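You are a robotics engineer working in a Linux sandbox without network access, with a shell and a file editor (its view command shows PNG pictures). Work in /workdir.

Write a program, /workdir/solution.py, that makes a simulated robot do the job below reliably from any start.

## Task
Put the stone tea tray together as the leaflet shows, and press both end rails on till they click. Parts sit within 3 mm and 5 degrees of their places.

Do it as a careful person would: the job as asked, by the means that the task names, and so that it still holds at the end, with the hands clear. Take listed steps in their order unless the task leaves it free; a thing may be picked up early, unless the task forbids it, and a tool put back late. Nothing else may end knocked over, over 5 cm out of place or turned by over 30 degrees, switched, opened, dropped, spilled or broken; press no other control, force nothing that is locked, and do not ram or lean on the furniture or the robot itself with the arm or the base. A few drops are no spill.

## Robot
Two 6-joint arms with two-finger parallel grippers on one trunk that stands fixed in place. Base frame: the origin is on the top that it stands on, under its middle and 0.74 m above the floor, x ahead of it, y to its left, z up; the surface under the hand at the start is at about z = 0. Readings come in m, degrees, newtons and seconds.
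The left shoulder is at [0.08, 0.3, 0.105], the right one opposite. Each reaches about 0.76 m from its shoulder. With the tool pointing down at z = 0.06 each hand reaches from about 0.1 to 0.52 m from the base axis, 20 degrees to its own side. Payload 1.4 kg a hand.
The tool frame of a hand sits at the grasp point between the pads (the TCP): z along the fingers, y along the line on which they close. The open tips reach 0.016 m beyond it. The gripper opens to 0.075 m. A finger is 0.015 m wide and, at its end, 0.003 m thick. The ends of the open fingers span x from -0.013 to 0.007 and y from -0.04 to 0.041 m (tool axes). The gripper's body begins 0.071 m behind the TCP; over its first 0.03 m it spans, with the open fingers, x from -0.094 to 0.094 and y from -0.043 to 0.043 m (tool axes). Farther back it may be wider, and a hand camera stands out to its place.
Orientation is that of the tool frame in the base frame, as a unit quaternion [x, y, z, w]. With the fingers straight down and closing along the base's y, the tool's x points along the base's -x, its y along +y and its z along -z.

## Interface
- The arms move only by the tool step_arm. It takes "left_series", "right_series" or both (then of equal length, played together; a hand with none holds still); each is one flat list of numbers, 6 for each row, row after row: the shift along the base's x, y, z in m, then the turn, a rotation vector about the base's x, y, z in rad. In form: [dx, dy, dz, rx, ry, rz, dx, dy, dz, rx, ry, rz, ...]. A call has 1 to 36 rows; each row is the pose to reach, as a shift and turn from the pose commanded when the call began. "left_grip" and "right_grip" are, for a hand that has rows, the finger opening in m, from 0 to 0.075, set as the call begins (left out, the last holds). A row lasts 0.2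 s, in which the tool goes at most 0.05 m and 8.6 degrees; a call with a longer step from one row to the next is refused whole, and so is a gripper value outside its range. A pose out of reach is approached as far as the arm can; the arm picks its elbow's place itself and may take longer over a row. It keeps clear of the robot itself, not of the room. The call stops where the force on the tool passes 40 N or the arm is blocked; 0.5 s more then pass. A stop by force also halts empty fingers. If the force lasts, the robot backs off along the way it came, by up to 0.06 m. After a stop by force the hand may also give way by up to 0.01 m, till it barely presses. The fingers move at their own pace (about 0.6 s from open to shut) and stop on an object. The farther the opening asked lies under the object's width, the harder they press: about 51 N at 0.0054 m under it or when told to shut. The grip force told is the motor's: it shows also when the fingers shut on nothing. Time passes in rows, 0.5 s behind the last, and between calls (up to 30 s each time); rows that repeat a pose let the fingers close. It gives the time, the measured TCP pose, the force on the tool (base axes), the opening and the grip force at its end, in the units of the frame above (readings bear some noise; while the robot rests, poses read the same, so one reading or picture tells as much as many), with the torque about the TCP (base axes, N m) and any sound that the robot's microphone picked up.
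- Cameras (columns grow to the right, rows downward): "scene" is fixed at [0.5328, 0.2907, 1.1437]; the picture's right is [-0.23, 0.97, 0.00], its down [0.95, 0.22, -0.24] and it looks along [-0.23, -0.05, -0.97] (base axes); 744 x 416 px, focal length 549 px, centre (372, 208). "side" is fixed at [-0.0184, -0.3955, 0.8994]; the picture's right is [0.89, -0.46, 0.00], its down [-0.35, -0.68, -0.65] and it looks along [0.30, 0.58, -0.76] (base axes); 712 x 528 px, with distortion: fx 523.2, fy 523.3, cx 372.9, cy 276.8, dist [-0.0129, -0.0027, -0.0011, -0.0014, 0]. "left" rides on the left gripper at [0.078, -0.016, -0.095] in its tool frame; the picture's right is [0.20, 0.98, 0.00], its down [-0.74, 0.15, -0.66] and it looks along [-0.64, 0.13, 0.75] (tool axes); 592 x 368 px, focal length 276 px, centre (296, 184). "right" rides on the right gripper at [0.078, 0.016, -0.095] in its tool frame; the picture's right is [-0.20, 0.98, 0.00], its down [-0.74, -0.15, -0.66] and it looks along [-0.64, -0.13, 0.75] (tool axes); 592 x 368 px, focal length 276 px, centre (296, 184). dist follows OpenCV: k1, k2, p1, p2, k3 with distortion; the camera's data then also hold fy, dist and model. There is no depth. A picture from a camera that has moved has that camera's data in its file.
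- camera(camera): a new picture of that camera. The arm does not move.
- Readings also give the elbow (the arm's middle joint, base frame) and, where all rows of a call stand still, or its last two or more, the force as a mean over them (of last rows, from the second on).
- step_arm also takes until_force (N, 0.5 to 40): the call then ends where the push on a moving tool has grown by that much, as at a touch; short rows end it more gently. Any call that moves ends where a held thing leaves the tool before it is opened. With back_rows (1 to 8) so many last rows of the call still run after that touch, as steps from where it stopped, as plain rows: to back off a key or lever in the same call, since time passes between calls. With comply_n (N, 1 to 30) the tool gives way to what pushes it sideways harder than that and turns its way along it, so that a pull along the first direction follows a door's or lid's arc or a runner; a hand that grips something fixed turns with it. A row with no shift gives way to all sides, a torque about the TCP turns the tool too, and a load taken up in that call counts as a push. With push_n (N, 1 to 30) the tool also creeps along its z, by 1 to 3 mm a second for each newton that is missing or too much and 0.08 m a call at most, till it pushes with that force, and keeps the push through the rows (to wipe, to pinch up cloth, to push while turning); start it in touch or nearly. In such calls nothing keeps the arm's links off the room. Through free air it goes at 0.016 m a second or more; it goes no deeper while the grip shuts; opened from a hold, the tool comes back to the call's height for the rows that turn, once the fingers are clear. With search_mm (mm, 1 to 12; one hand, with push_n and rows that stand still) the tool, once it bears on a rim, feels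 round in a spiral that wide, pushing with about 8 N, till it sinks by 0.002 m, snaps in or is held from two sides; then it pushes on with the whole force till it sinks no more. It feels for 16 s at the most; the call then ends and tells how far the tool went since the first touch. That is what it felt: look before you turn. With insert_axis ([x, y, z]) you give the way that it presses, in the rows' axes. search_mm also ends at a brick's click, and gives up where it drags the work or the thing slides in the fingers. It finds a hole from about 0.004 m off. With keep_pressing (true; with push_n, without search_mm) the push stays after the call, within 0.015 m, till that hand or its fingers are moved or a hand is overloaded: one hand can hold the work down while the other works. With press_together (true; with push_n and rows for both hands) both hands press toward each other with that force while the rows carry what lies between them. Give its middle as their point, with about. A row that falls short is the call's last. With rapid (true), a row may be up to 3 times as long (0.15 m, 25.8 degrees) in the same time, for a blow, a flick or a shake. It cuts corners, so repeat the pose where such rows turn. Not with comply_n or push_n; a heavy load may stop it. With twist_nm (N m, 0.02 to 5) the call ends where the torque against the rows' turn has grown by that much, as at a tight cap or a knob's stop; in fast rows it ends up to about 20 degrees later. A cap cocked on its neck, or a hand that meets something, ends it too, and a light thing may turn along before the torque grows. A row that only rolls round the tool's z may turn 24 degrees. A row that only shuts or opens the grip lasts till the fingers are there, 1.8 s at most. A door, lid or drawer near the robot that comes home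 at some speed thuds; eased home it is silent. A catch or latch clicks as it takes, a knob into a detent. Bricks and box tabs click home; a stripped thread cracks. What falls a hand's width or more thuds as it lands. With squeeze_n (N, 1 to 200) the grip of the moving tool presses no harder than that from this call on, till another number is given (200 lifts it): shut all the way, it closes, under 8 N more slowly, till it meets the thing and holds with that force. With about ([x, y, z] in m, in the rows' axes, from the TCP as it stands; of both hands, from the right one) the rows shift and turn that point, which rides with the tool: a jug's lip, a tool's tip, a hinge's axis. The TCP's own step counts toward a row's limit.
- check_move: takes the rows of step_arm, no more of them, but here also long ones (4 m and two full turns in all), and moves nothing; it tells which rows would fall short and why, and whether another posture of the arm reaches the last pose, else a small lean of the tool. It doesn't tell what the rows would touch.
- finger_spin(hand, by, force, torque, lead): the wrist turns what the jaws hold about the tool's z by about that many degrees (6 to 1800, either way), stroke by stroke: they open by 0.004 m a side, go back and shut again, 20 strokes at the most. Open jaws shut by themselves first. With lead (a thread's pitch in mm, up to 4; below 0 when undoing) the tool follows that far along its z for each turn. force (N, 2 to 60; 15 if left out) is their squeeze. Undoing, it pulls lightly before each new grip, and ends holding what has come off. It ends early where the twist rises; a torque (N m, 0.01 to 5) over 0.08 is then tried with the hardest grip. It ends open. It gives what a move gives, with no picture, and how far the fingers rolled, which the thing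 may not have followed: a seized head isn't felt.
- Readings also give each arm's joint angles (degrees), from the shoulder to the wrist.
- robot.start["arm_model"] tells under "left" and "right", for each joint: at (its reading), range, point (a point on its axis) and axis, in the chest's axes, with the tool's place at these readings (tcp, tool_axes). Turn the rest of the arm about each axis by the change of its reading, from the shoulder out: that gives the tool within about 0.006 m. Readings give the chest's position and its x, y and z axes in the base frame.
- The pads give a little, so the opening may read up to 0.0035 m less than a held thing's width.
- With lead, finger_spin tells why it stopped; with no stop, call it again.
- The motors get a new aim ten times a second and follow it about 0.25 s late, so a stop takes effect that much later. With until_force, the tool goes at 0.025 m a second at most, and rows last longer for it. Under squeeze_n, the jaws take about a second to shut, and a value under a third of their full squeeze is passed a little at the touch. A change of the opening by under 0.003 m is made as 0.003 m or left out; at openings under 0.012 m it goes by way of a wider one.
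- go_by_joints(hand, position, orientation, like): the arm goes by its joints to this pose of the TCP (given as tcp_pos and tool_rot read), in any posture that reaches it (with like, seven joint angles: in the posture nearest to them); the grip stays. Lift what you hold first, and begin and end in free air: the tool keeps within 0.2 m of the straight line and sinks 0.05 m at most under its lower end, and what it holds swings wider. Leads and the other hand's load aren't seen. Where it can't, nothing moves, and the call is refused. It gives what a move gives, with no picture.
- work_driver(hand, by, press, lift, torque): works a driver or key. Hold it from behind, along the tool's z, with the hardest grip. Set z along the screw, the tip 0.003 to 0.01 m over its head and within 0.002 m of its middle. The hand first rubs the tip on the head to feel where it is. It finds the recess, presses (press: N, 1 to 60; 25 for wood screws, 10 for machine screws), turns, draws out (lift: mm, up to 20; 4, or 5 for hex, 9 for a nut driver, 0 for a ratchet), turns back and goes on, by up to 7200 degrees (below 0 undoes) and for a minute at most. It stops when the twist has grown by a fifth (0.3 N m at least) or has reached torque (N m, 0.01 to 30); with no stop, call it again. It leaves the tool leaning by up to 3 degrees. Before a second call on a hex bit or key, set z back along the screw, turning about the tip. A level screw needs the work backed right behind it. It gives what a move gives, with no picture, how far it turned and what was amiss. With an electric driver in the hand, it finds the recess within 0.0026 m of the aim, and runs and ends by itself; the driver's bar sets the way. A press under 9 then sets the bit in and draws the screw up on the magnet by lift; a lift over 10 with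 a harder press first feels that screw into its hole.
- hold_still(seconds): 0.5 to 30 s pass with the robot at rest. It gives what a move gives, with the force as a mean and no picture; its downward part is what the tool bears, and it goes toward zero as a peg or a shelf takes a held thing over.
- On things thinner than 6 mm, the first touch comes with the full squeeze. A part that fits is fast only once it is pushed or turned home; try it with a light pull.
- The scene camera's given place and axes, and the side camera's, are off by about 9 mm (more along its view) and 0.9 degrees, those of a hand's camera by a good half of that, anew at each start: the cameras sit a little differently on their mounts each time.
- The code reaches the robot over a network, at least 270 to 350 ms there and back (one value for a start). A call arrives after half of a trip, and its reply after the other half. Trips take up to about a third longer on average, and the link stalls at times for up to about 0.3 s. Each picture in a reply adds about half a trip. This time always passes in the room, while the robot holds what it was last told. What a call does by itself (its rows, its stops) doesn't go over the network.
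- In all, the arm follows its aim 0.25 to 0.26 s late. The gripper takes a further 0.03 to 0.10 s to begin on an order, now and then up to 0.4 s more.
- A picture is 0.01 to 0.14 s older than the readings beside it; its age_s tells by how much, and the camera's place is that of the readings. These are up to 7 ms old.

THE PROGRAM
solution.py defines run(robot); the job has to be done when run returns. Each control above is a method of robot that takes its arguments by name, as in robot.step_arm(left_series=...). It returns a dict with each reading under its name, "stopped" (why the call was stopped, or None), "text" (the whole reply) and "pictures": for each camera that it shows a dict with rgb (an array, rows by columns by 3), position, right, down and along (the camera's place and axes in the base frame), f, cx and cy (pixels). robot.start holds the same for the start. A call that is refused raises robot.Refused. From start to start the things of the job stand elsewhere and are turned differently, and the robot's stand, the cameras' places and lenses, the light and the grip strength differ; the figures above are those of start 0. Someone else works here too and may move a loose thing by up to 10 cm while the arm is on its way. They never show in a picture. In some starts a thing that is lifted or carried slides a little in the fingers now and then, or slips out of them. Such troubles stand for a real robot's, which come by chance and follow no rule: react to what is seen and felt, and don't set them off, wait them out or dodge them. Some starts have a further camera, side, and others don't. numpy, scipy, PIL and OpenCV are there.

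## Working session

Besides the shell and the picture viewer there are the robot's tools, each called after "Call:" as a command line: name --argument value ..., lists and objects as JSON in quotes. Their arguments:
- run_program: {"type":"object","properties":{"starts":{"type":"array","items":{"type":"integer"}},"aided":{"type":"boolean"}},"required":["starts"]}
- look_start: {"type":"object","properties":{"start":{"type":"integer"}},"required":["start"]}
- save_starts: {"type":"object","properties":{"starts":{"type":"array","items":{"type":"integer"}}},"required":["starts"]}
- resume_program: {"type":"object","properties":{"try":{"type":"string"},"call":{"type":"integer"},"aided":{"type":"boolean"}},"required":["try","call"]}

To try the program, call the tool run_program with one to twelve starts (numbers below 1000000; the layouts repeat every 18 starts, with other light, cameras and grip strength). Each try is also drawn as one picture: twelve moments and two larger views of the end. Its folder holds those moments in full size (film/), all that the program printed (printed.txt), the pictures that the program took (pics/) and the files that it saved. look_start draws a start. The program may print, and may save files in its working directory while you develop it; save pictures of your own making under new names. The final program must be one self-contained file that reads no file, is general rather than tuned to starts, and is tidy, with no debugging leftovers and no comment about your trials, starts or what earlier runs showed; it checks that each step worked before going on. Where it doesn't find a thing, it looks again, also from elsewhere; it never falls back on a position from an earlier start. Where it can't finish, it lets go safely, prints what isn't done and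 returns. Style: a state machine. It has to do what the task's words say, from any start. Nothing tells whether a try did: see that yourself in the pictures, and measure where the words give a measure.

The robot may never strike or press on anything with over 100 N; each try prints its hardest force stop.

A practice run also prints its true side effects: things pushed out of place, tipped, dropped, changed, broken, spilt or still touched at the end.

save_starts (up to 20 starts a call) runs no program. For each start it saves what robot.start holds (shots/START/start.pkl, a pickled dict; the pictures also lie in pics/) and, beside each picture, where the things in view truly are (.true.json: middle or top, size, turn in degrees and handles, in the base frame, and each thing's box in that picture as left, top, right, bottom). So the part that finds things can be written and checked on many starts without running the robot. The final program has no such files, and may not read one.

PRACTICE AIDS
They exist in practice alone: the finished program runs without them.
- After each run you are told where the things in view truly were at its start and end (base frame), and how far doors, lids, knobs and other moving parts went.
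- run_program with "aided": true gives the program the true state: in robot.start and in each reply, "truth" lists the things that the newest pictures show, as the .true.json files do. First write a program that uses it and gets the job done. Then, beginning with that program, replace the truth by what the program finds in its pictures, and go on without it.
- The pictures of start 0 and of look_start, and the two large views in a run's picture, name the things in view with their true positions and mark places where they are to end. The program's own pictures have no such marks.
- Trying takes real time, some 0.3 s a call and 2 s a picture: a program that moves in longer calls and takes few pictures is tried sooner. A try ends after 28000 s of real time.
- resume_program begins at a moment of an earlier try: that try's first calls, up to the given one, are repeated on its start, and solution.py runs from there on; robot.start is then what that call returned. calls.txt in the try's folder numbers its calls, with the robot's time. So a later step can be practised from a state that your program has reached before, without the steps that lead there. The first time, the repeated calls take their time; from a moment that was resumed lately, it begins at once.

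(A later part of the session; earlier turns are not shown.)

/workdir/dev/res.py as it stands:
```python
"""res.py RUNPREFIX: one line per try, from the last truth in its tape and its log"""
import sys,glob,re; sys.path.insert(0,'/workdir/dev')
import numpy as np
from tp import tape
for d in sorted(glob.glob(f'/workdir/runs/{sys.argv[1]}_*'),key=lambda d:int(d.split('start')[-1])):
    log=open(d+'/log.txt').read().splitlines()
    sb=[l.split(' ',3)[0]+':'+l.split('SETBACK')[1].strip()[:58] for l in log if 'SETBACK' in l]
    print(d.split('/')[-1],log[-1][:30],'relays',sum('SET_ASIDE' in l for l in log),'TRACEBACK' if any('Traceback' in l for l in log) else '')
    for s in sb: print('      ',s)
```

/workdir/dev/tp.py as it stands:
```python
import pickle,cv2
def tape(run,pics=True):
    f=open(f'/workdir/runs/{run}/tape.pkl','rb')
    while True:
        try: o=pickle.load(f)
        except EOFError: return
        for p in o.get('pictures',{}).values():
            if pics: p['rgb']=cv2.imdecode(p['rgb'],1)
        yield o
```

Call:
run_program --starts '[136,137,138,139,140,141,142,143,144,145,146,166]' --aided true

```text
start 136: the program ran to its end; ended at 1307 s after 520 calls; force stops 0; side effects: none; picture: runs/046_start136/film.png
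truly, at the start (base frame, m): stone tea tray middle [0.414, 0.157, 0.027], turned 86.0 degrees; drip pan middle [0.377, 0.429, 0.01], turned 4.0 degrees; notched bearer middle [0.383, 0.577, 0.01], turned 92.0 degrees; notched bearer middle [0.436, 0.685, 0.01], turned -42.0 degrees; pale slat middle [0.392, -0.061, 0.007], turned -4.0 degrees; dark slat middle [0.356, -0.137, 0.007], turned -4.0 degrees; pale slat middle [0.362, -0.016, 0.007], turned 4.0 degrees; pale slat middle [0.502, -0.32, 0.007], turned -167.0 degrees; pale slat middle [0.386, -0.098, 0.007], turned 0.0 degrees; dark slat middle [0.399, -0.177, 0.007], turned 2.0 degrees; pale slat middle [0.348, -0.243, 0.007], turned -4.0 degrees; end rail middle [0.27, 0.202, 0.012], turned -179.0 degrees; end rail middle [0.166, 0.068, 0.015], turned -18.0 degrees; rail block middle [0.215, 0.295, 0.007], turned -90.0 degrees; tea tray leaflet middle [0.678, 0.113, 0.133], turned -94.0 degrees; rail block middle [0.166, 0.068, 0.007], turned -108.0 degrees
truly, at the end (base frame, m): stone tea tray middle [0.414, 0.157, 0.027], turned 86.0 degrees; drip pan middle [0.414, 0.157, 0.018], turned -93.0 degrees; notched bearer middle [0.418, 0.227, 0.04], turned 86.0 degrees; notched bearer middle [0.409, 0.087, 0.04], turned -94.0 degrees; pale slat middle [0.439, 0.157, 0.048], turned -94.0 degrees; dark slat middle [0.463, 0.154, 0.048], turned -93.0 degrees; pale slat middle [0.489, 0.153, 0.048], turned 86.0 degrees; pale slat middle [0.339, 0.163, 0.048], turned -94.0 degrees; pale slat middle [0.414, 0.158, 0.048], turned -94.0 degrees; dark slat middle [0.364, 0.161, 0.048], turned 87.0 degrees; pale slat middle [0.389, 0.16, 0.048], turned 86.0 degrees; end rail middle [0.421, 0.277, 0.055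], turned -94.0 degrees; end rail middle [0.407, 0.037, 0.055], turned 87.0 degrees
Setback: the pale slat is not under the hand.
Setback: the left arm was stopped: stopped in row 6 (left hand): the held thing left the tool; the commanded pose is now the measured one.
The tea tray is put together.

start 137: the program ran to its end; ended at 1324 s after 566 calls; force stops 0; side effects: none; picture: runs/046_start137/film.png
truly, at the start (base frame, m): stone tea tray middle [0.414, 0.16, 0.027], turned -91.0 degrees; drip pan middle [0.437, 0.476, 0.01], turned -89.0 degrees; notched bearer middle [0.358, 0.709, 0.01], turned 114.0 degrees; notched bearer middle [0.414, 0.633, 0.01], turned 90.0 degrees; pale slat middle [0.317, -0.031, 0.007], turned 14.0 degrees; dark slat middle [0.331, -0.313, 0.007], turned -2.0 degrees; pale slat middle [0.409, -0.18, 0.007], turned 0.0 degrees; pale slat middle [0.368, -0.271, 0.007], turned -3.0 degrees; pale slat middle [0.434, -0.122, 0.007], turned 1.0 degrees; dark slat middle [0.38, -0.39, 0.007], turned -12.0 degrees; pale slat middle [0.377, -0.223, 0.007], turned 5.0 degrees; end rail middle [0.203, 0.357, 0.015], turned 14.0 degrees; end rail middle [0.151, 0.105, 0.015], turned -10.0 degrees; rail block middle [0.203, 0.357, 0.007], turned -76.0 degrees; tea tray leaflet middle [0.643, 0.171, 0.133], turned -92.0 degrees; rail block middle [0.151, 0.105, 0.007], turned -100.0 degrees
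truly, at the end (base frame, m): stone tea tray middle [0.414, 0.16, 0.027], turned -91.0 degrees; drip pan middle [0.413, 0.16, 0.018], turned 89.0 degrees; notched bearer middle [0.413, 0.09, 0.04], turned 89.0 degrees; notched bearer middle [0.415, 0.23, 0.04], turned 89.0 degrees; pale slat middle [0.489, 0.158, 0.048], turned -91.0 degrees; dark slat middle [0.464, 0.159, 0.048], turned 89.0 degrees; pale slat middle [0.414, 0.161, 0.048], turned 89.0 degrees; pale slat middle [0.339, 0.161, 0.048], turned 89.0 degrees; pale slat middle [0.439, 0.16, 0.048], turned 89.0 degrees; dark slat middle [0.364, 0.16, 0.048], turned 89.0 degrees; pale slat middle [0.389, 0.161, 0.048], turned 89.0 degrees; end rail middle [0.416, 0.28, 0.055], turned -91.0 degrees; end rail middle [0.412, 0.04, 0.055], turned 89.0 degrees
The tea tray is put together.

start 138: the program ran to its end; ended at 1289 s after 575 calls; force stops 0; side effects: none; picture: runs/046_start138/film.png
truly, at the start (base frame, m): stone tea tray middle [0.432, 0.169, 0.027], turned -84.0 degrees; drip pan middle [0.411, 0.433, 0.01], turned 0.0 degrees; notched bearer middle [0.502, 0.568, 0.01], turned 87.0 degrees; notched bearer middle [0.47, 0.66, 0.01], turned -51.0 degrees; pale slat middle [0.418, -0.054, 0.007], turned 6.0 degrees; dark slat middle [0.445, -0.131, 0.007], turned 1.0 degrees; pale slat middle [0.385, -0.003, 0.007], turned 2.0 degrees; pale slat middle [0.248, -0.251, 0.007], turned 3.0 degrees; pale slat middle [0.386, -0.098, 0.007], turned 0.0 degrees; dark slat middle [0.287, -0.173, 0.007], turned 4.0 degrees; pale slat middle [0.256, -0.348, 0.007], turned 17.0 degrees; end rail middle [0.245, 0.279, 0.015], turned -1.0 degrees; end rail middle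 [0.158, 0.261, 0.012], turned 3.0 degrees; rail block middle [0.245, 0.279, 0.007], turned -91.0 degrees; tea tray leaflet middle [0.696, 0.262, 0.133], turned -90.0 degrees; rail block middle [0.215, 0.045, 0.007], turned -90.0 degrees
truly, at the end (base frame, m): stone tea tray middle [0.432, 0.169, 0.027], turned -84.0 degrees; drip pan middle [0.432, 0.169, 0.018], turned -84.0 degrees; notched bearer middle [0.439, 0.1, 0.04], turned 96.0 degrees; notched bearer middle [0.424, 0.239, 0.04], turned -84.0 degrees; pale slat middle [0.407, 0.167, 0.048], turned -84.0 degrees; dark slat middle [0.482, 0.174, 0.048], turned -84.0 degrees; pale slat middle [0.357, 0.16, 0.048], turned -84.0 degrees; pale slat middle [0.456, 0.171, 0.048], turned -84.0 degrees; pale slat middle [0.432, 0.17, 0.048], turned -84.0 degrees; dark slat middle [0.382, 0.164, 0.048], turned 96.0 degrees; pale slat middle [0.506, 0.177, 0.048], turned -84.0 degrees; end rail middle [0.419, 0.288, 0.055], turned 96.0 degrees; end rail middle [0.445, 0.05, 0.055], turned -84.0 degrees
Setback: the end rail stays 15 mm above its seat.
The tea tray is put together.

start 139: the program ran to its end; ended at 1264 s after 530 calls; force stops 0; side effects: none; picture: runs/046_start139/film.png
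truly, at the start (base frame, m): stone tea tray middle [0.411, 0.151, 0.027], turned -88.0 degrees; drip pan middle [0.42, 0.417, 0.01], turned -2.0 degrees; notched bearer middle [0.442, 0.555, 0.01], turned -82.0 degrees; notched bearer middle [0.218, 0.638, 0.01], turned 74.0 degrees; pale slat middle [0.357, -0.052, 0.007], turned -6.0 degrees; dark slat middle [0.391, -0.139, 0.007], turned -2.0 degrees; pale slat middle [0.37, -0.01, 0.007], turned 0.0 degrees; pale slat middle [0.259, -0.313, 0.007], turned -19.0 degrees; pale slat middle [0.398, -0.094, 0.007], turned 0.0 degrees; dark slat middle [0.407, -0.184, 0.007], turned -6.0 degrees; pale slat middle [0.282, -0.235, 0.007], turned -4.0 degrees; end rail middle [0.228, 0.308, 0.015], turned 5.0 degrees; end rail middle [0.153, 0.058, 0.015], turned -26.0 degrees; rail block middle [0.228, 0.308, 0.007], turned -85.0 degrees; tea tray leaflet middle [0.682, 0.298, 0.133], turned -85.0 degrees; rail block middle [0.153, 0.058, 0.007], turned -116.0 degrees
truly, at the end (base frame, m): stone tea tray middle [0.411, 0.151, 0.027], turned -88.0 degrees; drip pan middle [0.41, 0.151, 0.018], turned -88.0 degrees; notched bearer middle [0.408, 0.221, 0.04], turned -88.0 degrees; notched bearer middle [0.413, 0.081, 0.04], turned 92.0 degrees; pale slat middle [0.385, 0.151, 0.048], turned -88.0 degrees; dark slat middle [0.36, 0.149, 0.048], turned 92.0 degrees; pale slat middle [0.336, 0.15, 0.048], turned -88.0 degrees; pale slat middle [0.485, 0.153, 0.048], turned 92.0 degrees; pale slat middle [0.411, 0.152, 0.048], turned -88.0 degrees; dark slat middle [0.46, 0.152, 0.048], turned 92.0 degrees; pale slat middle [0.435, 0.151, 0.048], turned 92.0 degrees; end rail middle [0.414, 0.031, 0.055], turned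 92.0 degrees; end rail middle [0.407, 0.271, 0.055], turned 92.0 degrees
Setback: the drip pan lies 2 mm off its seat.
The tea tray is put together.

start 140: the program ran to its end; ended at 1290 s after 475 calls; force stops 0; side effects: none; picture: runs/046_start140/film.png
truly, at the start (base frame, m): stone tea tray middle [0.363, 0.148, 0.027], turned 177.0 degrees; drip pan middle [0.369, 0.374, 0.01], turned 2.0 degrees; notched bearer middle [0.369, 0.507, 0.01], turned 85.0 degrees; notched bearer middle [0.308, 0.614, 0.01], turned -45.0 degrees; pale slat middle [0.357, -0.11, 0.007], turned 1.0 degrees; dark slat middle [0.394, -0.195, 0.007], turned 5.0 degrees; pale slat middle [0.377, -0.021, 0.007], turned -3.0 degrees; pale slat middle [0.399, -0.384, 0.007], turned 173.0 degrees; pale slat middle [0.336, -0.148, 0.007], turned 0.0 degrees; dark slat middle [0.406, -0.24, 0.007], turned 0.0 degrees; pale slat middle [0.359, -0.285, 0.007], turned -3.0 degrees; end rail middle [0.163, 0.284, 0.015], turned -13.0 degrees; end rail middle [0.131, -0.033, 0.015], turned 15.0 degrees; rail block middle [0.163, 0.284, 0.007], turned -103.0 degrees; tea tray leaflet middle [0.643, 0.105, 0.133], turned -94.0 degrees; rail block middle [0.131, -0.033, 0.007], turned -75.0 degrees
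truly, at the end (base frame, m): stone tea tray middle [0.363, 0.148, 0.027], turned 177.0 degrees; drip pan middle [0.362, 0.147, 0.018], turned -3.0 degrees; notched bearer middle [0.432, 0.144, 0.04], turned -2.0 degrees; notched bearer middle [0.292, 0.15, 0.04], turned 178.0 degrees; pale slat middle [0.36, 0.123, 0.048], turned 178.0 degrees; dark slat middle [0.36, 0.097, 0.048], turned 178.0 degrees; pale slat middle [0.358, 0.073, 0.048], turned -2.0 degrees; pale slat middle [0.366, 0.223, 0.048], turned -2.0 degrees; pale slat middle [0.362, 0.147, 0.048], turned 178.0 degrees; dark slat middle [0.364, 0.197, 0.048], turned 178.0 degrees; pale slat middle [0.364, 0.172, 0.048], turned 177.0 degrees; end rail middle [0.482, 0.142, 0.055], turned -3.0 degrees; end rail middle [0.243, 0.153, 0.055], turned -3.0 degrees
The tea tray is put together.

start 141: the program ran to its end; ended at 1490 s after 589 calls; force stops 0; side effects: none; picture: runs/046_start141/film.png
truly, at the start (base frame, m): stone tea tray middle [0.366, 0.164, 0.027], turned -92.0 degrees; drip pan middle [0.426, 0.473, 0.01], turned 177.0 degrees; notched bearer middle [0.238, 0.542, 0.01], turned 10.0 degrees; notched bearer middle [0.366, 0.677, 0.01], turned -43.0 degrees; pale slat middle [0.475, -0.055, 0.007], turned -4.0 degrees; dark slat middle [0.366, -0.146, 0.007], turned -2.0 degrees; pale slat middle [0.383, -0.009, 0.007], turned 2.0 degrees; pale slat middle [0.348, -0.322, 0.007], turned -45.0 degrees; pale slat middle [0.39, -0.099, 0.007], turned 3.0 degrees; dark slat middle [0.432, -0.189, 0.007], turned 1.0 degrees; pale slat middle [0.147, -0.192, 0.007], turned -90.0 degrees; end rail middle [0.202, 0.29, 0.015], turned 0.0 degrees; end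 rail middle [0.152, 0.054, 0.015], turned -32.0 degrees; rail block middle [0.202, 0.29, 0.007], turned -90.0 degrees; tea tray leaflet middle [0.664, 0.213, 0.133], turned -90.0 degrees; rail block middle [0.152, 0.054, 0.007], turned -122.0 degrees
truly, at the end (base frame, m): stone tea tray middle [0.366, 0.164, 0.027], turned -92.0 degrees; drip pan middle [0.366, 0.164, 0.018], turned 88.0 degrees; notched bearer middle [0.368, 0.234, 0.04], turned -92.0 degrees; notched bearer middle [0.364, 0.094, 0.04], turned -92.0 degrees; pale slat middle [0.341, 0.165, 0.048], turned 88.0 degrees; dark slat middle [0.416, 0.162, 0.048], turned 88.0 degrees; pale slat middle [0.441, 0.161, 0.048], turned -92.0 degrees; pale slat middle [0.291, 0.167, 0.048], turned 88.0 degrees; pale slat middle [0.366, 0.163, 0.048], turned -92.0 degrees; dark slat middle [0.316, 0.166, 0.048], turned 88.0 degrees; pale slat middle [0.391, 0.164, 0.048], turned -92.0 degrees; end rail middle [0.37, 0.284, 0.055], turned 88.0 degrees; end rail middle [0.362, 0.044, 0.055], turned 88.0 degrees
Setback: the left arm was stopped: stopped in row 4 (left hand): the held thing left the tool; the commanded pose is now the measured one.
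Setback: the dark slat is not under the hand.
Setback: the end rail stays 14 mm above its seat.
The tea tray is put together.

start 142: the program ran to its end; ended at 1366 s after 630 calls; force stops 0; side effects: none; picture: runs/046_start142/film.png
truly, at the start (base frame, m): stone tea tray middle [0.398, 0.242, 0.027], turned -92.0 degrees; drip pan middle [0.38, 0.49, 0.01], turned 0.0 degrees; notched bearer middle [0.356, 0.613, 0.01], turned -92.0 degrees; notched bearer middle [0.497, 0.696, 0.01], turned 100.0 degrees; pale slat middle [0.389, -0.002, 0.007], turned -2.0 degrees; dark slat middle [0.389, -0.094, 0.007], turned 2.0 degrees; pale slat middle [0.382, 0.062, 0.007], turned 1.0 degrees; pale slat middle [0.409, -0.233, 0.007], turned 3.0 degrees; pale slat middle [0.304, -0.051, 0.007], turned 1.0 degrees; dark slat middle [0.297, -0.319, 0.007], turned -8.0 degrees; pale slat middle [0.468, -0.184, 0.007], turned -7.0 degrees; end rail middle [0.186, 0.317, 0.015], turned 12.0 degrees; end rail middle [0.127, 0.089, 0.012], turned -166.0 degrees; rail block middle [0.186, 0.317, 0.007], turned -78.0 degrees; tea tray leaflet middle [0.657, 0.211, 0.133], turned -91.0 degrees; rail block middle [0.215, 0.095, 0.007], turned -90.0 degrees
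truly, at the end (base frame, m): stone tea tray middle [0.398, 0.242, 0.027], turned -92.0 degrees; drip pan middle [0.398, 0.242, 0.018], turned -92.0 degrees; notched bearer middle [0.4, 0.312, 0.04], turned -92.0 degrees; notched bearer middle [0.396, 0.172, 0.04], turned 88.0 degrees; pale slat middle [0.398, 0.241, 0.048], turned -92.0 degrees; dark slat middle [0.448, 0.24, 0.048], turned -92.0 degrees; pale slat middle [0.473, 0.24, 0.048], turned -92.0 degrees; pale slat middle [0.323, 0.245, 0.048], turned 88.0 degrees; pale slat middle [0.423, 0.241, 0.048], turned -92.0 degrees; dark slat middle [0.348, 0.244, 0.048], turned -92.0 degrees; pale slat middle [0.373, 0.243, 0.048], turned -92.0 degrees; end rail middle [0.402, 0.362, 0.055], turned -92.0 degrees; end rail middle [0.394, 0.122, 0.055], turned -92.0 degrees
Setback: the bearer stays 26 mm above its seat.
Setback: the hand stays 5 mm from its place at the dark slat.
Setback: the end rail lies 9 mm off its seat.
Setback: the end rail stays 14 mm above its seat.
The tea tray is put together.

start 143: the program ran to its end; ended at 1264 s after 516 calls; force stops 0; side effects: none; picture: runs/046_start143/film.png
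truly, at the start (base frame, m): stone tea tray middle [0.365, 0.226, 0.027], turned 68.0 degrees; drip pan middle [0.37, 0.494, 0.01], turned 0.0 degrees; notched bearer middle [0.323, 0.61, 0.01], turned -96.0 degrees; notched bearer middle [0.38, 0.728, 0.01], turned -146.0 degrees; pale slat middle [0.263, -0.021, 0.007], turned -5.0 degrees; dark slat middle [0.319, -0.095, 0.007], turned -5.0 degrees; pale slat middle [0.328, 0.023, 0.007], turned 0.0 degrees; pale slat middle [0.244, -0.246, 0.007], turned -6.0 degrees; pale slat middle [0.244, -0.324, 0.007], turned -14.0 degrees; dark slat middle [0.332, -0.143, 0.007], turned 2.0 degrees; pale slat middle [0.417, -0.203, 0.007], turned 0.0 degrees; end rail middle [0.164, 0.368, 0.015], turned -10.0 degrees; end rail middle [0.158, 0.127, 0.015], turned -4.0 degrees; tea tray leaflet middle [0.633, 0.251, 0.133], turned -88.0 degrees; rail block middle [0.164, 0.368, 0.007], turned -100.0 degrees; rail block middle [0.158, 0.127, 0.007], turned -94.0 degrees
truly, at the end (base frame, m): stone tea tray middle [0.365, 0.226, 0.027], turned 68.0 degrees; drip pan middle [0.365, 0.226, 0.018], turned 68.0 degrees; notched bearer middle [0.391, 0.291, 0.04], turned -112.0 degrees; notched bearer middle [0.339, 0.161, 0.04], turned -112.0 degrees; pale slat middle [0.434, 0.197, 0.048], turned 68.0 degrees; dark slat middle [0.411, 0.207, 0.048], turned 68.0 degrees; pale slat middle [0.387, 0.217, 0.048], turned 68.0 degrees; pale slat middle [0.364, 0.226, 0.048], turned -112.0 degrees; pale slat middle [0.295, 0.254, 0.048], turned -112.0 degrees; dark slat middle [0.318, 0.245, 0.048], turned -112.0 degrees; pale slat middle [0.341, 0.235, 0.048], turned -112.0 degrees; end rail middle [0.41, 0.337, 0.055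], turned -112.0 degrees; end rail middle [0.32, 0.115, 0.055], turned 68.0 degrees
Setback: the pale slat is not under the hand.
The tea tray is put together.

start 144: the program ran to its end; ended at 1255 s after 462 calls; force stops 0; side effects: none; picture: runs/046_start144/film.png
truly, at the start (base frame, m): stone tea tray middle [0.372, 0.24, 0.027], turned -85.0 degrees; drip pan middle [0.33, 0.49, 0.01], turned 0.0 degrees; notched bearer middle [0.257, 0.62, 0.01], turned -90.0 degrees; notched bearer middle [0.407, 0.662, 0.01], turned -95.0 degrees; pale slat middle [0.371, -0.013, 0.007], turned -3.0 degrees; dark slat middle [0.249, -0.105, 0.007], turned 0.0 degrees; pale slat middle [0.342, 0.047, 0.007], turned -6.0 degrees; pale slat middle [0.44, -0.252, 0.007], turned 16.0 degrees; pale slat middle [0.311, -0.068, 0.007], turned 1.0 degrees; dark slat middle [0.339, -0.146, 0.007], turned 2.0 degrees; pale slat middle [0.336, -0.18, 0.007], turned 0.0 degrees; end rail middle [0.155, 0.388, 0.015], turned -6.0 degrees; end rail middle [0.141, 0.084, 0.015], turned 14.0 degrees; tea tray leaflet middle [0.615, 0.241, 0.133], turned -94.0 degrees; rail block middle [0.155, 0.388, 0.007], turned -96.0 degrees; yellow tea caddy middle [0.32, -0.62, 0.017], turned -90.0 degrees
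truly, at the end (base frame, m): stone tea tray middle [0.372, 0.24, 0.027], turned -85.0 degrees; drip pan middle [0.372, 0.24, 0.018], turned -85.0 degrees; notched bearer middle [0.378, 0.17, 0.04], turned -85.0 degrees; notched bearer middle [0.365, 0.31, 0.04], turned -85.0 degrees; pale slat middle [0.346, 0.239, 0.048], turned -85.0 degrees; dark slat middle [0.322, 0.235, 0.048], turned -85.0 degrees; pale slat middle [0.297, 0.234, 0.048], turned -85.0 degrees; pale slat middle [0.447, 0.248, 0.048], turned 95.0 degrees; pale slat middle [0.372, 0.24, 0.048], turned -85.0 degrees; dark slat middle [0.421, 0.245, 0.048], turned 95.0 degrees; pale slat middle [0.397, 0.243, 0.048], turned 95.0 degrees; end rail middle [0.383, 0.121, 0.055], turned -85.0 degrees; end rail middle [0.361, 0.36, 0.055], turned 95.0 degrees; rail block middle [0.155, 0.388, 0.007], turned -96.0 degrees
Setback: the end rail stays 14 mm above its seat.
The tea tray is put together.

start 145: the program ran to its end; ended at 1180 s after 470 calls; force stops 0; side effects: none; picture: runs/046_start145/film.png
truly, at the start (base frame, m): stone tea tray middle [0.433, 0.239, 0.027], turned -92.0 degrees; drip pan middle [0.372, 0.479, 0.01], turned -1.0 degrees; notched bearer middle [0.347, 0.608, 0.01], turned -84.0 degrees; notched bearer middle [0.295, 0.726, 0.01], turned 136.0 degrees; pale slat middle [0.3, -0.004, 0.007], turned 5.0 degrees; dark slat middle [0.409, -0.107, 0.007], turned 171.0 degrees; pale slat middle [0.37, 0.046, 0.007], turned 0.0 degrees; pale slat middle [0.353, -0.216, 0.007], turned 2.0 degrees; pale slat middle [0.386, -0.048, 0.007], turned 0.0 degrees; dark slat middle [0.288, -0.305, 0.007], turned 160.0 degrees; pale slat middle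 [0.403, -0.157, 0.007], turned 0.0 degrees; end rail middle [0.126, 0.444, 0.012], turned -175.0 degrees; end rail middle [0.239, 0.168, 0.015], turned -29.0 degrees; rail block middle [0.215, 0.345, 0.007], turned -90.0 degrees; rail block middle [0.239, 0.168, 0.007], turned -119.0 degrees; tea tray leaflet middle [0.675, 0.178, 0.133], turned -94.0 degrees
truly, at the end (base frame, m): stone tea tray middle [0.433, 0.239, 0.027], turned -92.0 degrees; drip pan middle [0.432, 0.24, 0.018], turned -92.0 degrees; notched bearer middle [0.435, 0.309, 0.04], turned -92.0 degrees; notched bearer middle [0.431, 0.169, 0.04], turned 88.0 degrees; pale slat middle [0.508, 0.237, 0.048], turned 88.0 degrees; dark slat middle [0.483, 0.237, 0.048], turned -92.0 degrees; pale slat middle [0.458, 0.237, 0.048], turned -92.0 degrees; pale slat middle [0.358, 0.242, 0.048], turned 88.0 degrees; pale slat middle [0.433, 0.239, 0.048], turned -92.0 degrees; dark slat middle [0.383, 0.24, 0.048], turned -92.0 degrees; pale slat middle [0.407, 0.24, 0.048], turned 88.0 degrees; end rail middle [0.437, 0.359, 0.055], turned 88.0 degrees; end rail middle [0.43, 0.119, 0.055], turned 88.0 degrees
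The tea tray is put together.

start 146: the program ran to its end; ended at 1139 s after 456 calls; force stops 0; side effects: none; picture: runs/046_start146/film.png
truly, at the start (base frame, m): stone tea tray middle [0.389, 0.217, 0.027], turned -97.0 degrees; drip pan middle [0.336, 0.488, 0.01], turned 4.0 degrees; notched bearer middle [0.332, 0.621, 0.01], turned -95.0 degrees; notched bearer middle [0.44, 0.713, 0.01], turned -53.0 degrees; pale slat middle [0.315, -0.002, 0.007], turned -3.0 degrees; dark slat middle [0.346, -0.086, 0.007], turned -1.0 degrees; pale slat middle [0.311, 0.041, 0.007], turned -3.0 degrees; pale slat middle [0.265, -0.204, 0.007], turned -2.0 degrees; pale slat middle [0.336, -0.048, 0.007], turned 0.0 degrees; dark slat middle [0.303, -0.287, 0.007], turned 174.0 degrees; pale slat middle [0.4, -0.149, 0.007], turned -10.0 degrees; end rail middle [0.14, 0.384, 0.015], turned -2.0 degrees; end rail middle [0.15, 0.044, 0.015], turned -5.0 degrees; tea tray leaflet middle [0.643, 0.259, 0.133], turned -92.0 degrees; rail block middle [0.14, 0.384, 0.007], turned -92.0 degrees; yellow tea caddy middle [0.32, -0.62, 0.017], turned -90.0 degrees
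truly, at the end (base frame, m): stone tea tray middle [0.389, 0.217, 0.027], turned -97.0 degrees; drip pan middle [0.388, 0.218, 0.018], turned -97.0 degrees; notched bearer middle [0.397, 0.287, 0.04], turned -98.0 degrees; notched bearer middle [0.379, 0.148, 0.04], turned -97.0 degrees; pale slat middle [0.413, 0.214, 0.048], turned -97.0 degrees; dark slat middle [0.438, 0.21, 0.048], turned -97.0 degrees; pale slat middle [0.463, 0.206, 0.048], turned -98.0 degrees; pale slat middle [0.364, 0.221, 0.048], turned 83.0 degrees; pale slat middle [0.388, 0.216, 0.048], turned -97.0 degrees; dark slat middle [0.339, 0.224, 0.048], turned -97.0 degrees; pale slat middle [0.314, 0.227, 0.048], turned 83.0 degrees; end rail middle [0.404, 0.336, 0.055], turned -97.0 degrees; end rail middle [0.373, 0.098, 0.055], turned 83.0 degrees; rail block middle [0.14, 0.384, 0.007], turned -92.0 degrees
The tea tray is put together.

start 166: the program ran to its end; ended at 1615 s after 660 calls; force stops 0; side effects: none; picture: runs/046_start166/film.png
truly, at the start (base frame, m): stone tea tray middle [0.408, 0.098, 0.027], turned -8.0 degrees; drip pan middle [0.386, 0.345, 0.01], turned 4.0 degrees; notched bearer middle [0.392, 0.468, 0.01], turned -86.0 degrees; notched bearer middle [0.328, 0.538, 0.01], turned 109.0 degrees; pale slat middle [0.397, -0.147, 0.007], turned -4.0 degrees; dark slat middle [0.366, -0.244, 0.007], turned -5.0 degrees; pale slat middle [0.399, -0.061, 0.007], turned -4.0 degrees; pale slat middle [0.397, -0.448, 0.007], turned 152.0 degrees; pale slat middle [0.392, -0.195, 0.007], turned 1.0 degrees; dark slat middle [0.443, -0.296, 0.007], turned -1.0 degrees; pale slat middle [0.451, -0.354, 0.007], turned 2.0 degrees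; end rail middle [0.22, 0.189, 0.015], turned 2.0 degrees; end rail middle [0.145, 0.123, 0.012], turned 172.0 degrees; rail block middle [0.22, 0.189, 0.007], turned -88.0 degrees; rail block middle [0.215, -0.055, 0.007], turned -90.0 degrees; tea tray leaflet middle [0.684, 0.065, 0.133], turned -91.0 degrees
truly, at the end (base frame, m): stone tea tray middle [0.392, 0.104, 0.027], turned -8.0 degrees; drip pan middle [0.393, 0.104, 0.018], turned -8.0 degrees; notched bearer middle [0.323, 0.113, 0.04], turned 172.0 degrees; notched bearer middle [0.462, 0.095, 0.04], turned 172.0 degrees; pale slat middle [0.388, 0.079, 0.048], turned 172.0 degrees; dark slat middle [0.385, 0.054, 0.048], turned 172.0 degrees; pale slat middle [0.381, 0.03, 0.048], turned -8.0 degrees; pale slat middle [0.403, 0.178, 0.048], turned -8.0 degrees; pale slat middle [0.391, 0.104, 0.048], turned 172.0 degrees; dark slat middle [0.4, 0.153, 0.048], turned 172.0 degrees; pale slat middle [0.396, 0.129, 0.048], turned 172.0 degrees; end rail middle [0.273, 0.12, 0.055], turned -8.0 degrees; end rail middle [0.511, 0.087, 0.055], turned -8.0 degrees
Setback: the pale slat stays 5 mm above its seat.
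Setback: the pale slat stays 5 mm above its seat.
Setback: the pale slat stays 5 mm above its seat.
Setback: the pale slat doesn't go in with this grasp.
Setback: the end rail stays 10 mm above its seat.
Setback: the end rail stays 10 mm above its seat.
The tea tray is put together.
```

```bash
cd /workdir && python3 dev/res.py 046 | grep -v "^046" | head -30; n=$(grep -n "stays 5 mm" runs/046_start166/log.txt | head -1 | cut -d: -f1); sed -n "$((n-42)),$((n+14))p" runs/046_start166/log.txt | grep -v "tray OK" | cut -c1-170
```

```text
       150:the pale slat is not under the hand
       453:the left arm was stopped: stopped in row 6 (left hand): th
       553:the end rail stays 15 mm above its seat
       72:the drip pan lies 2 mm off its seat
       52:the left arm was stopped: stopped in row 4 (left hand): th
       420:the dark slat is not under the hand
       533:the end rail stays 14 mm above its seat
       121:the bearer stays 26 mm above its seat
       350:the hand stays 5 mm from its place at the dark slat
       553:the end rail lies 9 mm off its seat
       608:the end rail stays 14 mm above its seat
       243:the pale slat is not under the hand
       390:the end rail stays 14 mm above its seat
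       307:the pale slat stays 5 mm above its seat
       318:the pale slat stays 5 mm above its seat
       329:the pale slat stays 5 mm above its seat
       329:the pale slat doesn't go in with this grasp
       626:the end rail stays 10 mm above its seat
       636:the end rail stays 10 mm above its seat
265 722    plan pale slat right cost 0.9 relay lean 0 off 0 roll 0 at [ 446. -362.    0.]
267 726     pale slat OK q0.71/0.9/74 q0.76/0.9/74 [-0.3 -1.  -0.2 -0.   0.1 -0.1] true-est [4.9 8.8 0.  0.9]
268 728       glide [ 0.  -2.2 -2.5] miss [-0.3  0.8  1.1] dq [-0.2  0.1  0.4 -0.6 -0.2  0.2] err [-0.14 -0.11 -0.03  0.19 -0.    0.03]
269 728     pale slat OK q0.78/0.9/74 [ 0.1  0.7 -0.  -0.  -0.   0.1] true-est [4.9 8.3 0.  0.8]
271 733       glide [  0.4   0.2 -22.6] miss [-0.9 -0.4  1.2] dq [ 0.   1.   3.6 -4.6  0.1 -0. ] err [-0.07 -0.29  0.19  0.05 -0.03  0.01]
272 733     pale slat FAIL q0.64/-/44 q0.61/-/44 [-0.  0. -0.  0.  0.  0.] true-est [4.9 8.3 0.  0.8]
272 733     pale slat OK q0.64/-/44 [ 0.1 -0.3  0.1  0.  -0.   0. ] true-est [5.  8.5 0.  0.8]
272 733 GRASP
274 737       glide [-0.  0. 25.] miss [-2.   0.3 -1.8] dq [-0.  -1.  -4.1  5.1 -0.   0. ] err [ 0.05  0.01  0.3   0.2  -0.12  0.  ]
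274 737 SET_ASIDE
276 745     pale slat OK q0.77/-/23 [-0.   0.1  0.   0.1  0.  -0. ] true-est [-3.8  1.2  1.4  0.4] TILT 1
277 749       glide [ -0.1   2.  -33.6] miss [ 0.4 -1.3  2.1] dq [ 0.2  2.9  5.1 -8.3  0.1  0.2] err [-0.15 -0.28 -0.18  0.62 -0.04 -0.01]
277 749    height -0.9 force [-0.4, 0.3, 1.3]
280 754       glide [-0. -0. 30.] miss [-0.2  0.   0. ] dq [-0.1 -2.6 -4.6  7.2 -0.   0.1] err [-0.21 -0.26  0.11 -0.11  0.05 -0.02]
280 754 EXAMINE
282 758     pale slat OK q0.96/0.9/105 [-0.9 -0.8 -0.6 -0.1  0.1  0. ] true-est [-2.5  1.7  0.2  1.1]
282 758 PLAN_MOVE
282 758 APPROACH
282 758    plan pale slat left cost 0.4  lean 0 off 0 roll 0 at [141. -77.  -0.]
287 785     pale slat OK q0.86/0.9/78 [-4.1 -1.4  2.3  0.   0.7  0.5] true-est [-1.8  1.9 -0.3  0.9]
288 788       glide [ 1.6 -4.5  0.8] miss [-0.4  0.5  0.3] dq [ 0.   0.4 -1.  -0.1  0.2  0.3] err [-0.04 -0.36  0.51 -0.31 -0.01  0.01]
289 788     pale slat OK q0.85/0.9/76 [-0.4  0.2 -0.  -0.   0.   0.1] true-est [-1.7  1.8 -0.3  0.9]
291 792       glide [  0.4  -1.  -21.8] miss [-0.7  0.7  2.6] dq [ 0.   1.4  2.8 -4.   0.   0.1] err [-0.09 -0.52  0.32  0.09 -0.   -0.07]
292 792     pale slat OK q0.85/-/51 [-0.2  0.1 -0.2 -0.   0.  -0. ] true-est [-1.7  1.7 -0.2  0.9]
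293 795       glide [ 0.7 -1.  -2.8] miss [-0.3  0.6  0.9] dq [ 0.1  0.6 -0.3 -0.1  0.   0.1] err [ 0.09 -0.3   0.27 -0.07 -0.1  -0.07]
294 795     pale slat OK q0.83/-/50 [-0.1 -0.2 -0.1 -0.  -0.   0. ] true-est [-1.6  1.8 -0.2  0.9]
294 795 GRASP
296 800       glide [-0.  0. 25.] miss [ 0.   0.6 -2. ] dq [ 0.  -1.  -4.   5.1 -0.  -0. ] err [ 0.02 -0.01  0.46 -0.39  0.02  0.12]
296 800 ALIGN
298 805     pale slat OK q0.95/-/25 [-0.1 -0.  -0.2 -0.   0.   0. ] true-est [ 1.1 -3.1  2.3  0.1] TILT 1
299 808       glide [ -0.3  -0.9 -12.6] miss [-0.4  0.1 -0.7] dq [-0.  -0.3  3.3 -3.2 -0.2  0.1] err [ 0.04  0.11 -0.02  0.02 -0.19 -0.1 ]
300 808     pale slat OK q0.92/-/25 [ 0.  0.  0. -0.  0. -0.] true-est [ 2.4 -2.5  2.1  0.1] TILT 1
300 808 INSERT
301 811       stroke (8, 18, -4) h 9.7 
302 812       stroke (8, 17, 3) h 11.4 
303 815       stroke (8, 9, 3) h 11.9 
304 819       stroke (0, 2, 0) h 5.2 
305 821       glide [-0.   0.9 -9.2] miss [ 0.4 -0.4  8.7] dq [ 0.2  1.3  0.2 -0.3 -0.1  0. ] err [ 0.09 -1.2  -0.2   0.29  0.06 -0.01]
305 821    height 4.7 force [-1.0, 0.9, 3.3]
307 825       glide [-0.   0.  28.3] miss [-1.6  0.2 -4.6] dq [ 0.  -0.  -6.4  6.4 -0.  -0. ] err [-0.04  0.22  0.77 -0.41 -0.11 -0.07]
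307 825 SETBACK the pale slat stays 5 mm above its seat
307 825 ALIGN
309 828     pale slat OK q0.80/-/25 [-0.  -0.  -0.1 -0.   0.   0.1] true-est [ 1.9 -2.4  8.   0.1] TILT 3
310 831       glide [ -0.2  -0.4 -12.9] miss [-1.   1.4 -1.1] dq [-0.1  0.2  2.7 -2.6  0.   0. ] err [-0.06 -0.14  0.52 -0.15 -0.02 -0.14]
311 831     pale slat OK q0.78/-/25 [ 0.  0. -0. -0.  0.  0.] true-est [ 1.8 -2.3  6.5  0.1] TILT 3
311 831 INSERT
312 833       stroke (8, 18, -4) h 12.2 
313 835       stroke (8, 17, 3) h 10.4 
314 837       stroke (8, 9, 3) h 8.8 
315 842       stroke (0, 2, 0) h 4.5 
316 844       glide [ 0.3 -0.7 -8.5] miss [-0.3  0.3  8.6] dq [-0.1  1.2  0.1 -0.5  0.1  0.4] err [-0.13 -1.15 -0.22  0.53  0.01 -0.29]
316 844    height 4.6 force [-1.7, 0.7, 2.0]
318 848       glide [-0.   0.  28.4] miss [ 0.1  0.3 -2.6] dq [ 0.  -0.  -6.4  6.4 -0.  -0. ] err [ 0.09  0.16  0.34 -0.31 -0.09  0.02]
```

```bash
cd /workdir && n=$(grep -n "lies 9 mm" runs/046_start142/log.txt | head -1 | cut -d: -f1); sed -n "$((n-24)),$((n+10))p" runs/046_start142/log.txt | cut -c1-190; grep -h "falls_short" runs/046*/log.txt | cut -d' ' -f3- | sort | uniq -c; grep -h "end view" runs/046*/log.txt | wc -l
```

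```text
533 1104       glide [  0.8   0.1 -19.5] miss [0.1 0.5 0.3] dq [-0.3  1.5  3.7 -5.1  0.2  0.7] err [-0.2  -0.08 -0.05 -0.01  0.13  0.04]
534 1104     end rail OK q0.91/1.0/32 [ 0.   0.   0.1  0.2 -0.   0. ] true-est [-3.9 -5.7  0.4 -0.1]
534 1104 GRASP
536 1108       glide [-0. -0. 25.] miss [ 0.4  0.2 -0.6] dq [-0.1 -1.5 -5.   6.5  0.   0.1] err [-0.22 -0.47  0.33 -0.37  0.17  0.39]
536 1108 ALIGN
538 1115     end rail OK q0.98/1.0/22 [-0.2  0.1  0.2 -0.   0.   0. ] true-est [ 7.6 -2.3  2.4 -0.9] TILT 1
538 1115     stone tray OK q0.97/1.0/48 [ 0.   0.6 -0.1  0.1  0.  -0. ] true-est [-2.4 -6.2  1.2 -0.6]
539 1118       glide [ -0.6  -1.2 -15.7] miss [-0.7 -0.4 -2.8] dq [-0.1 -0.5  4.5 -3.5 -0.1 -0.2] err [-0.01  0.07  0.51 -0.3   0.01  0.34]
540 1118     end rail OK q0.98/1.0/22 [ 0.  0.  0. -0.  0. -0.] true-est [ 8.  -2.6  1.8 -0.9] TILT 1
540 1118     stone tray OK q0.97/1.0/44 [ 0.3 -0.4  0.1 -0.1 -0.   0. ] true-est [-2.4 -6.2  1.2 -0.6]
541 1120       glide [0.8 0.8 3. ] miss [ 0.9 -0.4 -0.1] dq [ 0.1 -0.1 -0.5  0.2 -0.  -0.3] err [ 0.   -0.27  0.42 -0.54 -0.1  -0.05]
542 1120     end rail OK q0.98/1.0/22 [-0.  0. -0.  0. -0.  0.] true-est [ 7.1 -3.1  1.8 -0.5] TILT 1
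542 1120     stone tray OK q0.95/0.8/45 [ 0.  -0.3  0.1 -0.1  0.   0. ] true-est [-2.4 -6.2  1.2 -0.6]
542 1120 INSERT
544 1136       stroke (5, 18, -1.3) h 7.1 
545 1138       stroke (4, 13, -0.5) h 3.7 
547 1148       stroke (2, 3, 0) h -0.3 
548 1150       glide [-8.6  1.4 -3.6] miss [ 8.  -1.3  2.9] dq [ 0.2 -0.7  2.3 -0.1  0.3 -0.4] err [-0.03 -0.92  0.5  -2.23 -0.4   0.43]
548 1150    height -1.0 force [-0.1, -0.9, 0.4]
551 1155       glide [-0. -0. 30.] miss [ 0.9 -0.1  1.2] dq [-0.   1.2 -8.9  7.7  0.   0. ] err [-0.04 -0.16 -0.01 -0.19  0.02 -0.01]
551 1155 INSPECT
553 1161     stone tray OK q0.96/0.9/65 [ 1.  -0.6  0.  -0.1 -0.1  0.1] true-est [-2.6 -6.1  1.2 -0.6]
553 1161     end rail OK q0.42/0.0/87 q0.90/0.9/87 [ 5.3 -1.4  2.8  0.2 -2.6  0.7] true-est [11.7 -4.  -3.5 -1.2]
553 1161    off [ 5.2 -1.6  2.8] ends z [-1.8  7.4]
553 1161 SETBACK the end rail lies 9 mm off its seat
553 1161 PLAN_MOVE
553 1161 APPROACH
553 1161    plan end rail left cost 0.2  lean 0 off 45 roll 0 at [400. 363.  58.]
555 1168     end rail OK q0.77/0.3/59 q0.95/1.0/57 [ 6.  -2.1 -0.1 -0.1  0.9 -0.8] true-est [ 5.8 -1.9 -3.4 -0.4]
556 1170       glide [6.1 0.1 2.5] miss [-0.4  0.2 -0.9] dq [-0.1  2.  -3.   1.8 -0.3 -0.3] err [ 0.1  -0.21  0.49 -0.42 -0.1  -0.05]
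557 1170     end rail OK q0.95/1.0/66 [-0.9  0.  -0.1 -0.1  1.3  0. ] true-est [ 6.7 -1.9 -3.3 -0.4]
558 1173       glide [  0.5  -0.2 -18.2] miss [-1.5  0.1 -0.3] dq [-0.2  1.9  2.  -2.4  0.2  0.1] err [-0.14 -0.19  0.3  -0.02  0.17  0.27]
559 1173     end rail OK q0.91/1.0/56 [-0.5  0.1 -0.4 -0.3  0.3  0. ] true-est [ 6.9 -2.  -3.1 -0.5]
559 1173 GRASP
561 1178       glide [-0. -0. 25.] miss [-1.  -0.3 -2.6] dq [-0.  -0.6 -5.   5.6 -0.   0. ] err [-0.02  0.13  0.42 -0.22 -0.02 -0.01]
     84    falls_short False
87
```

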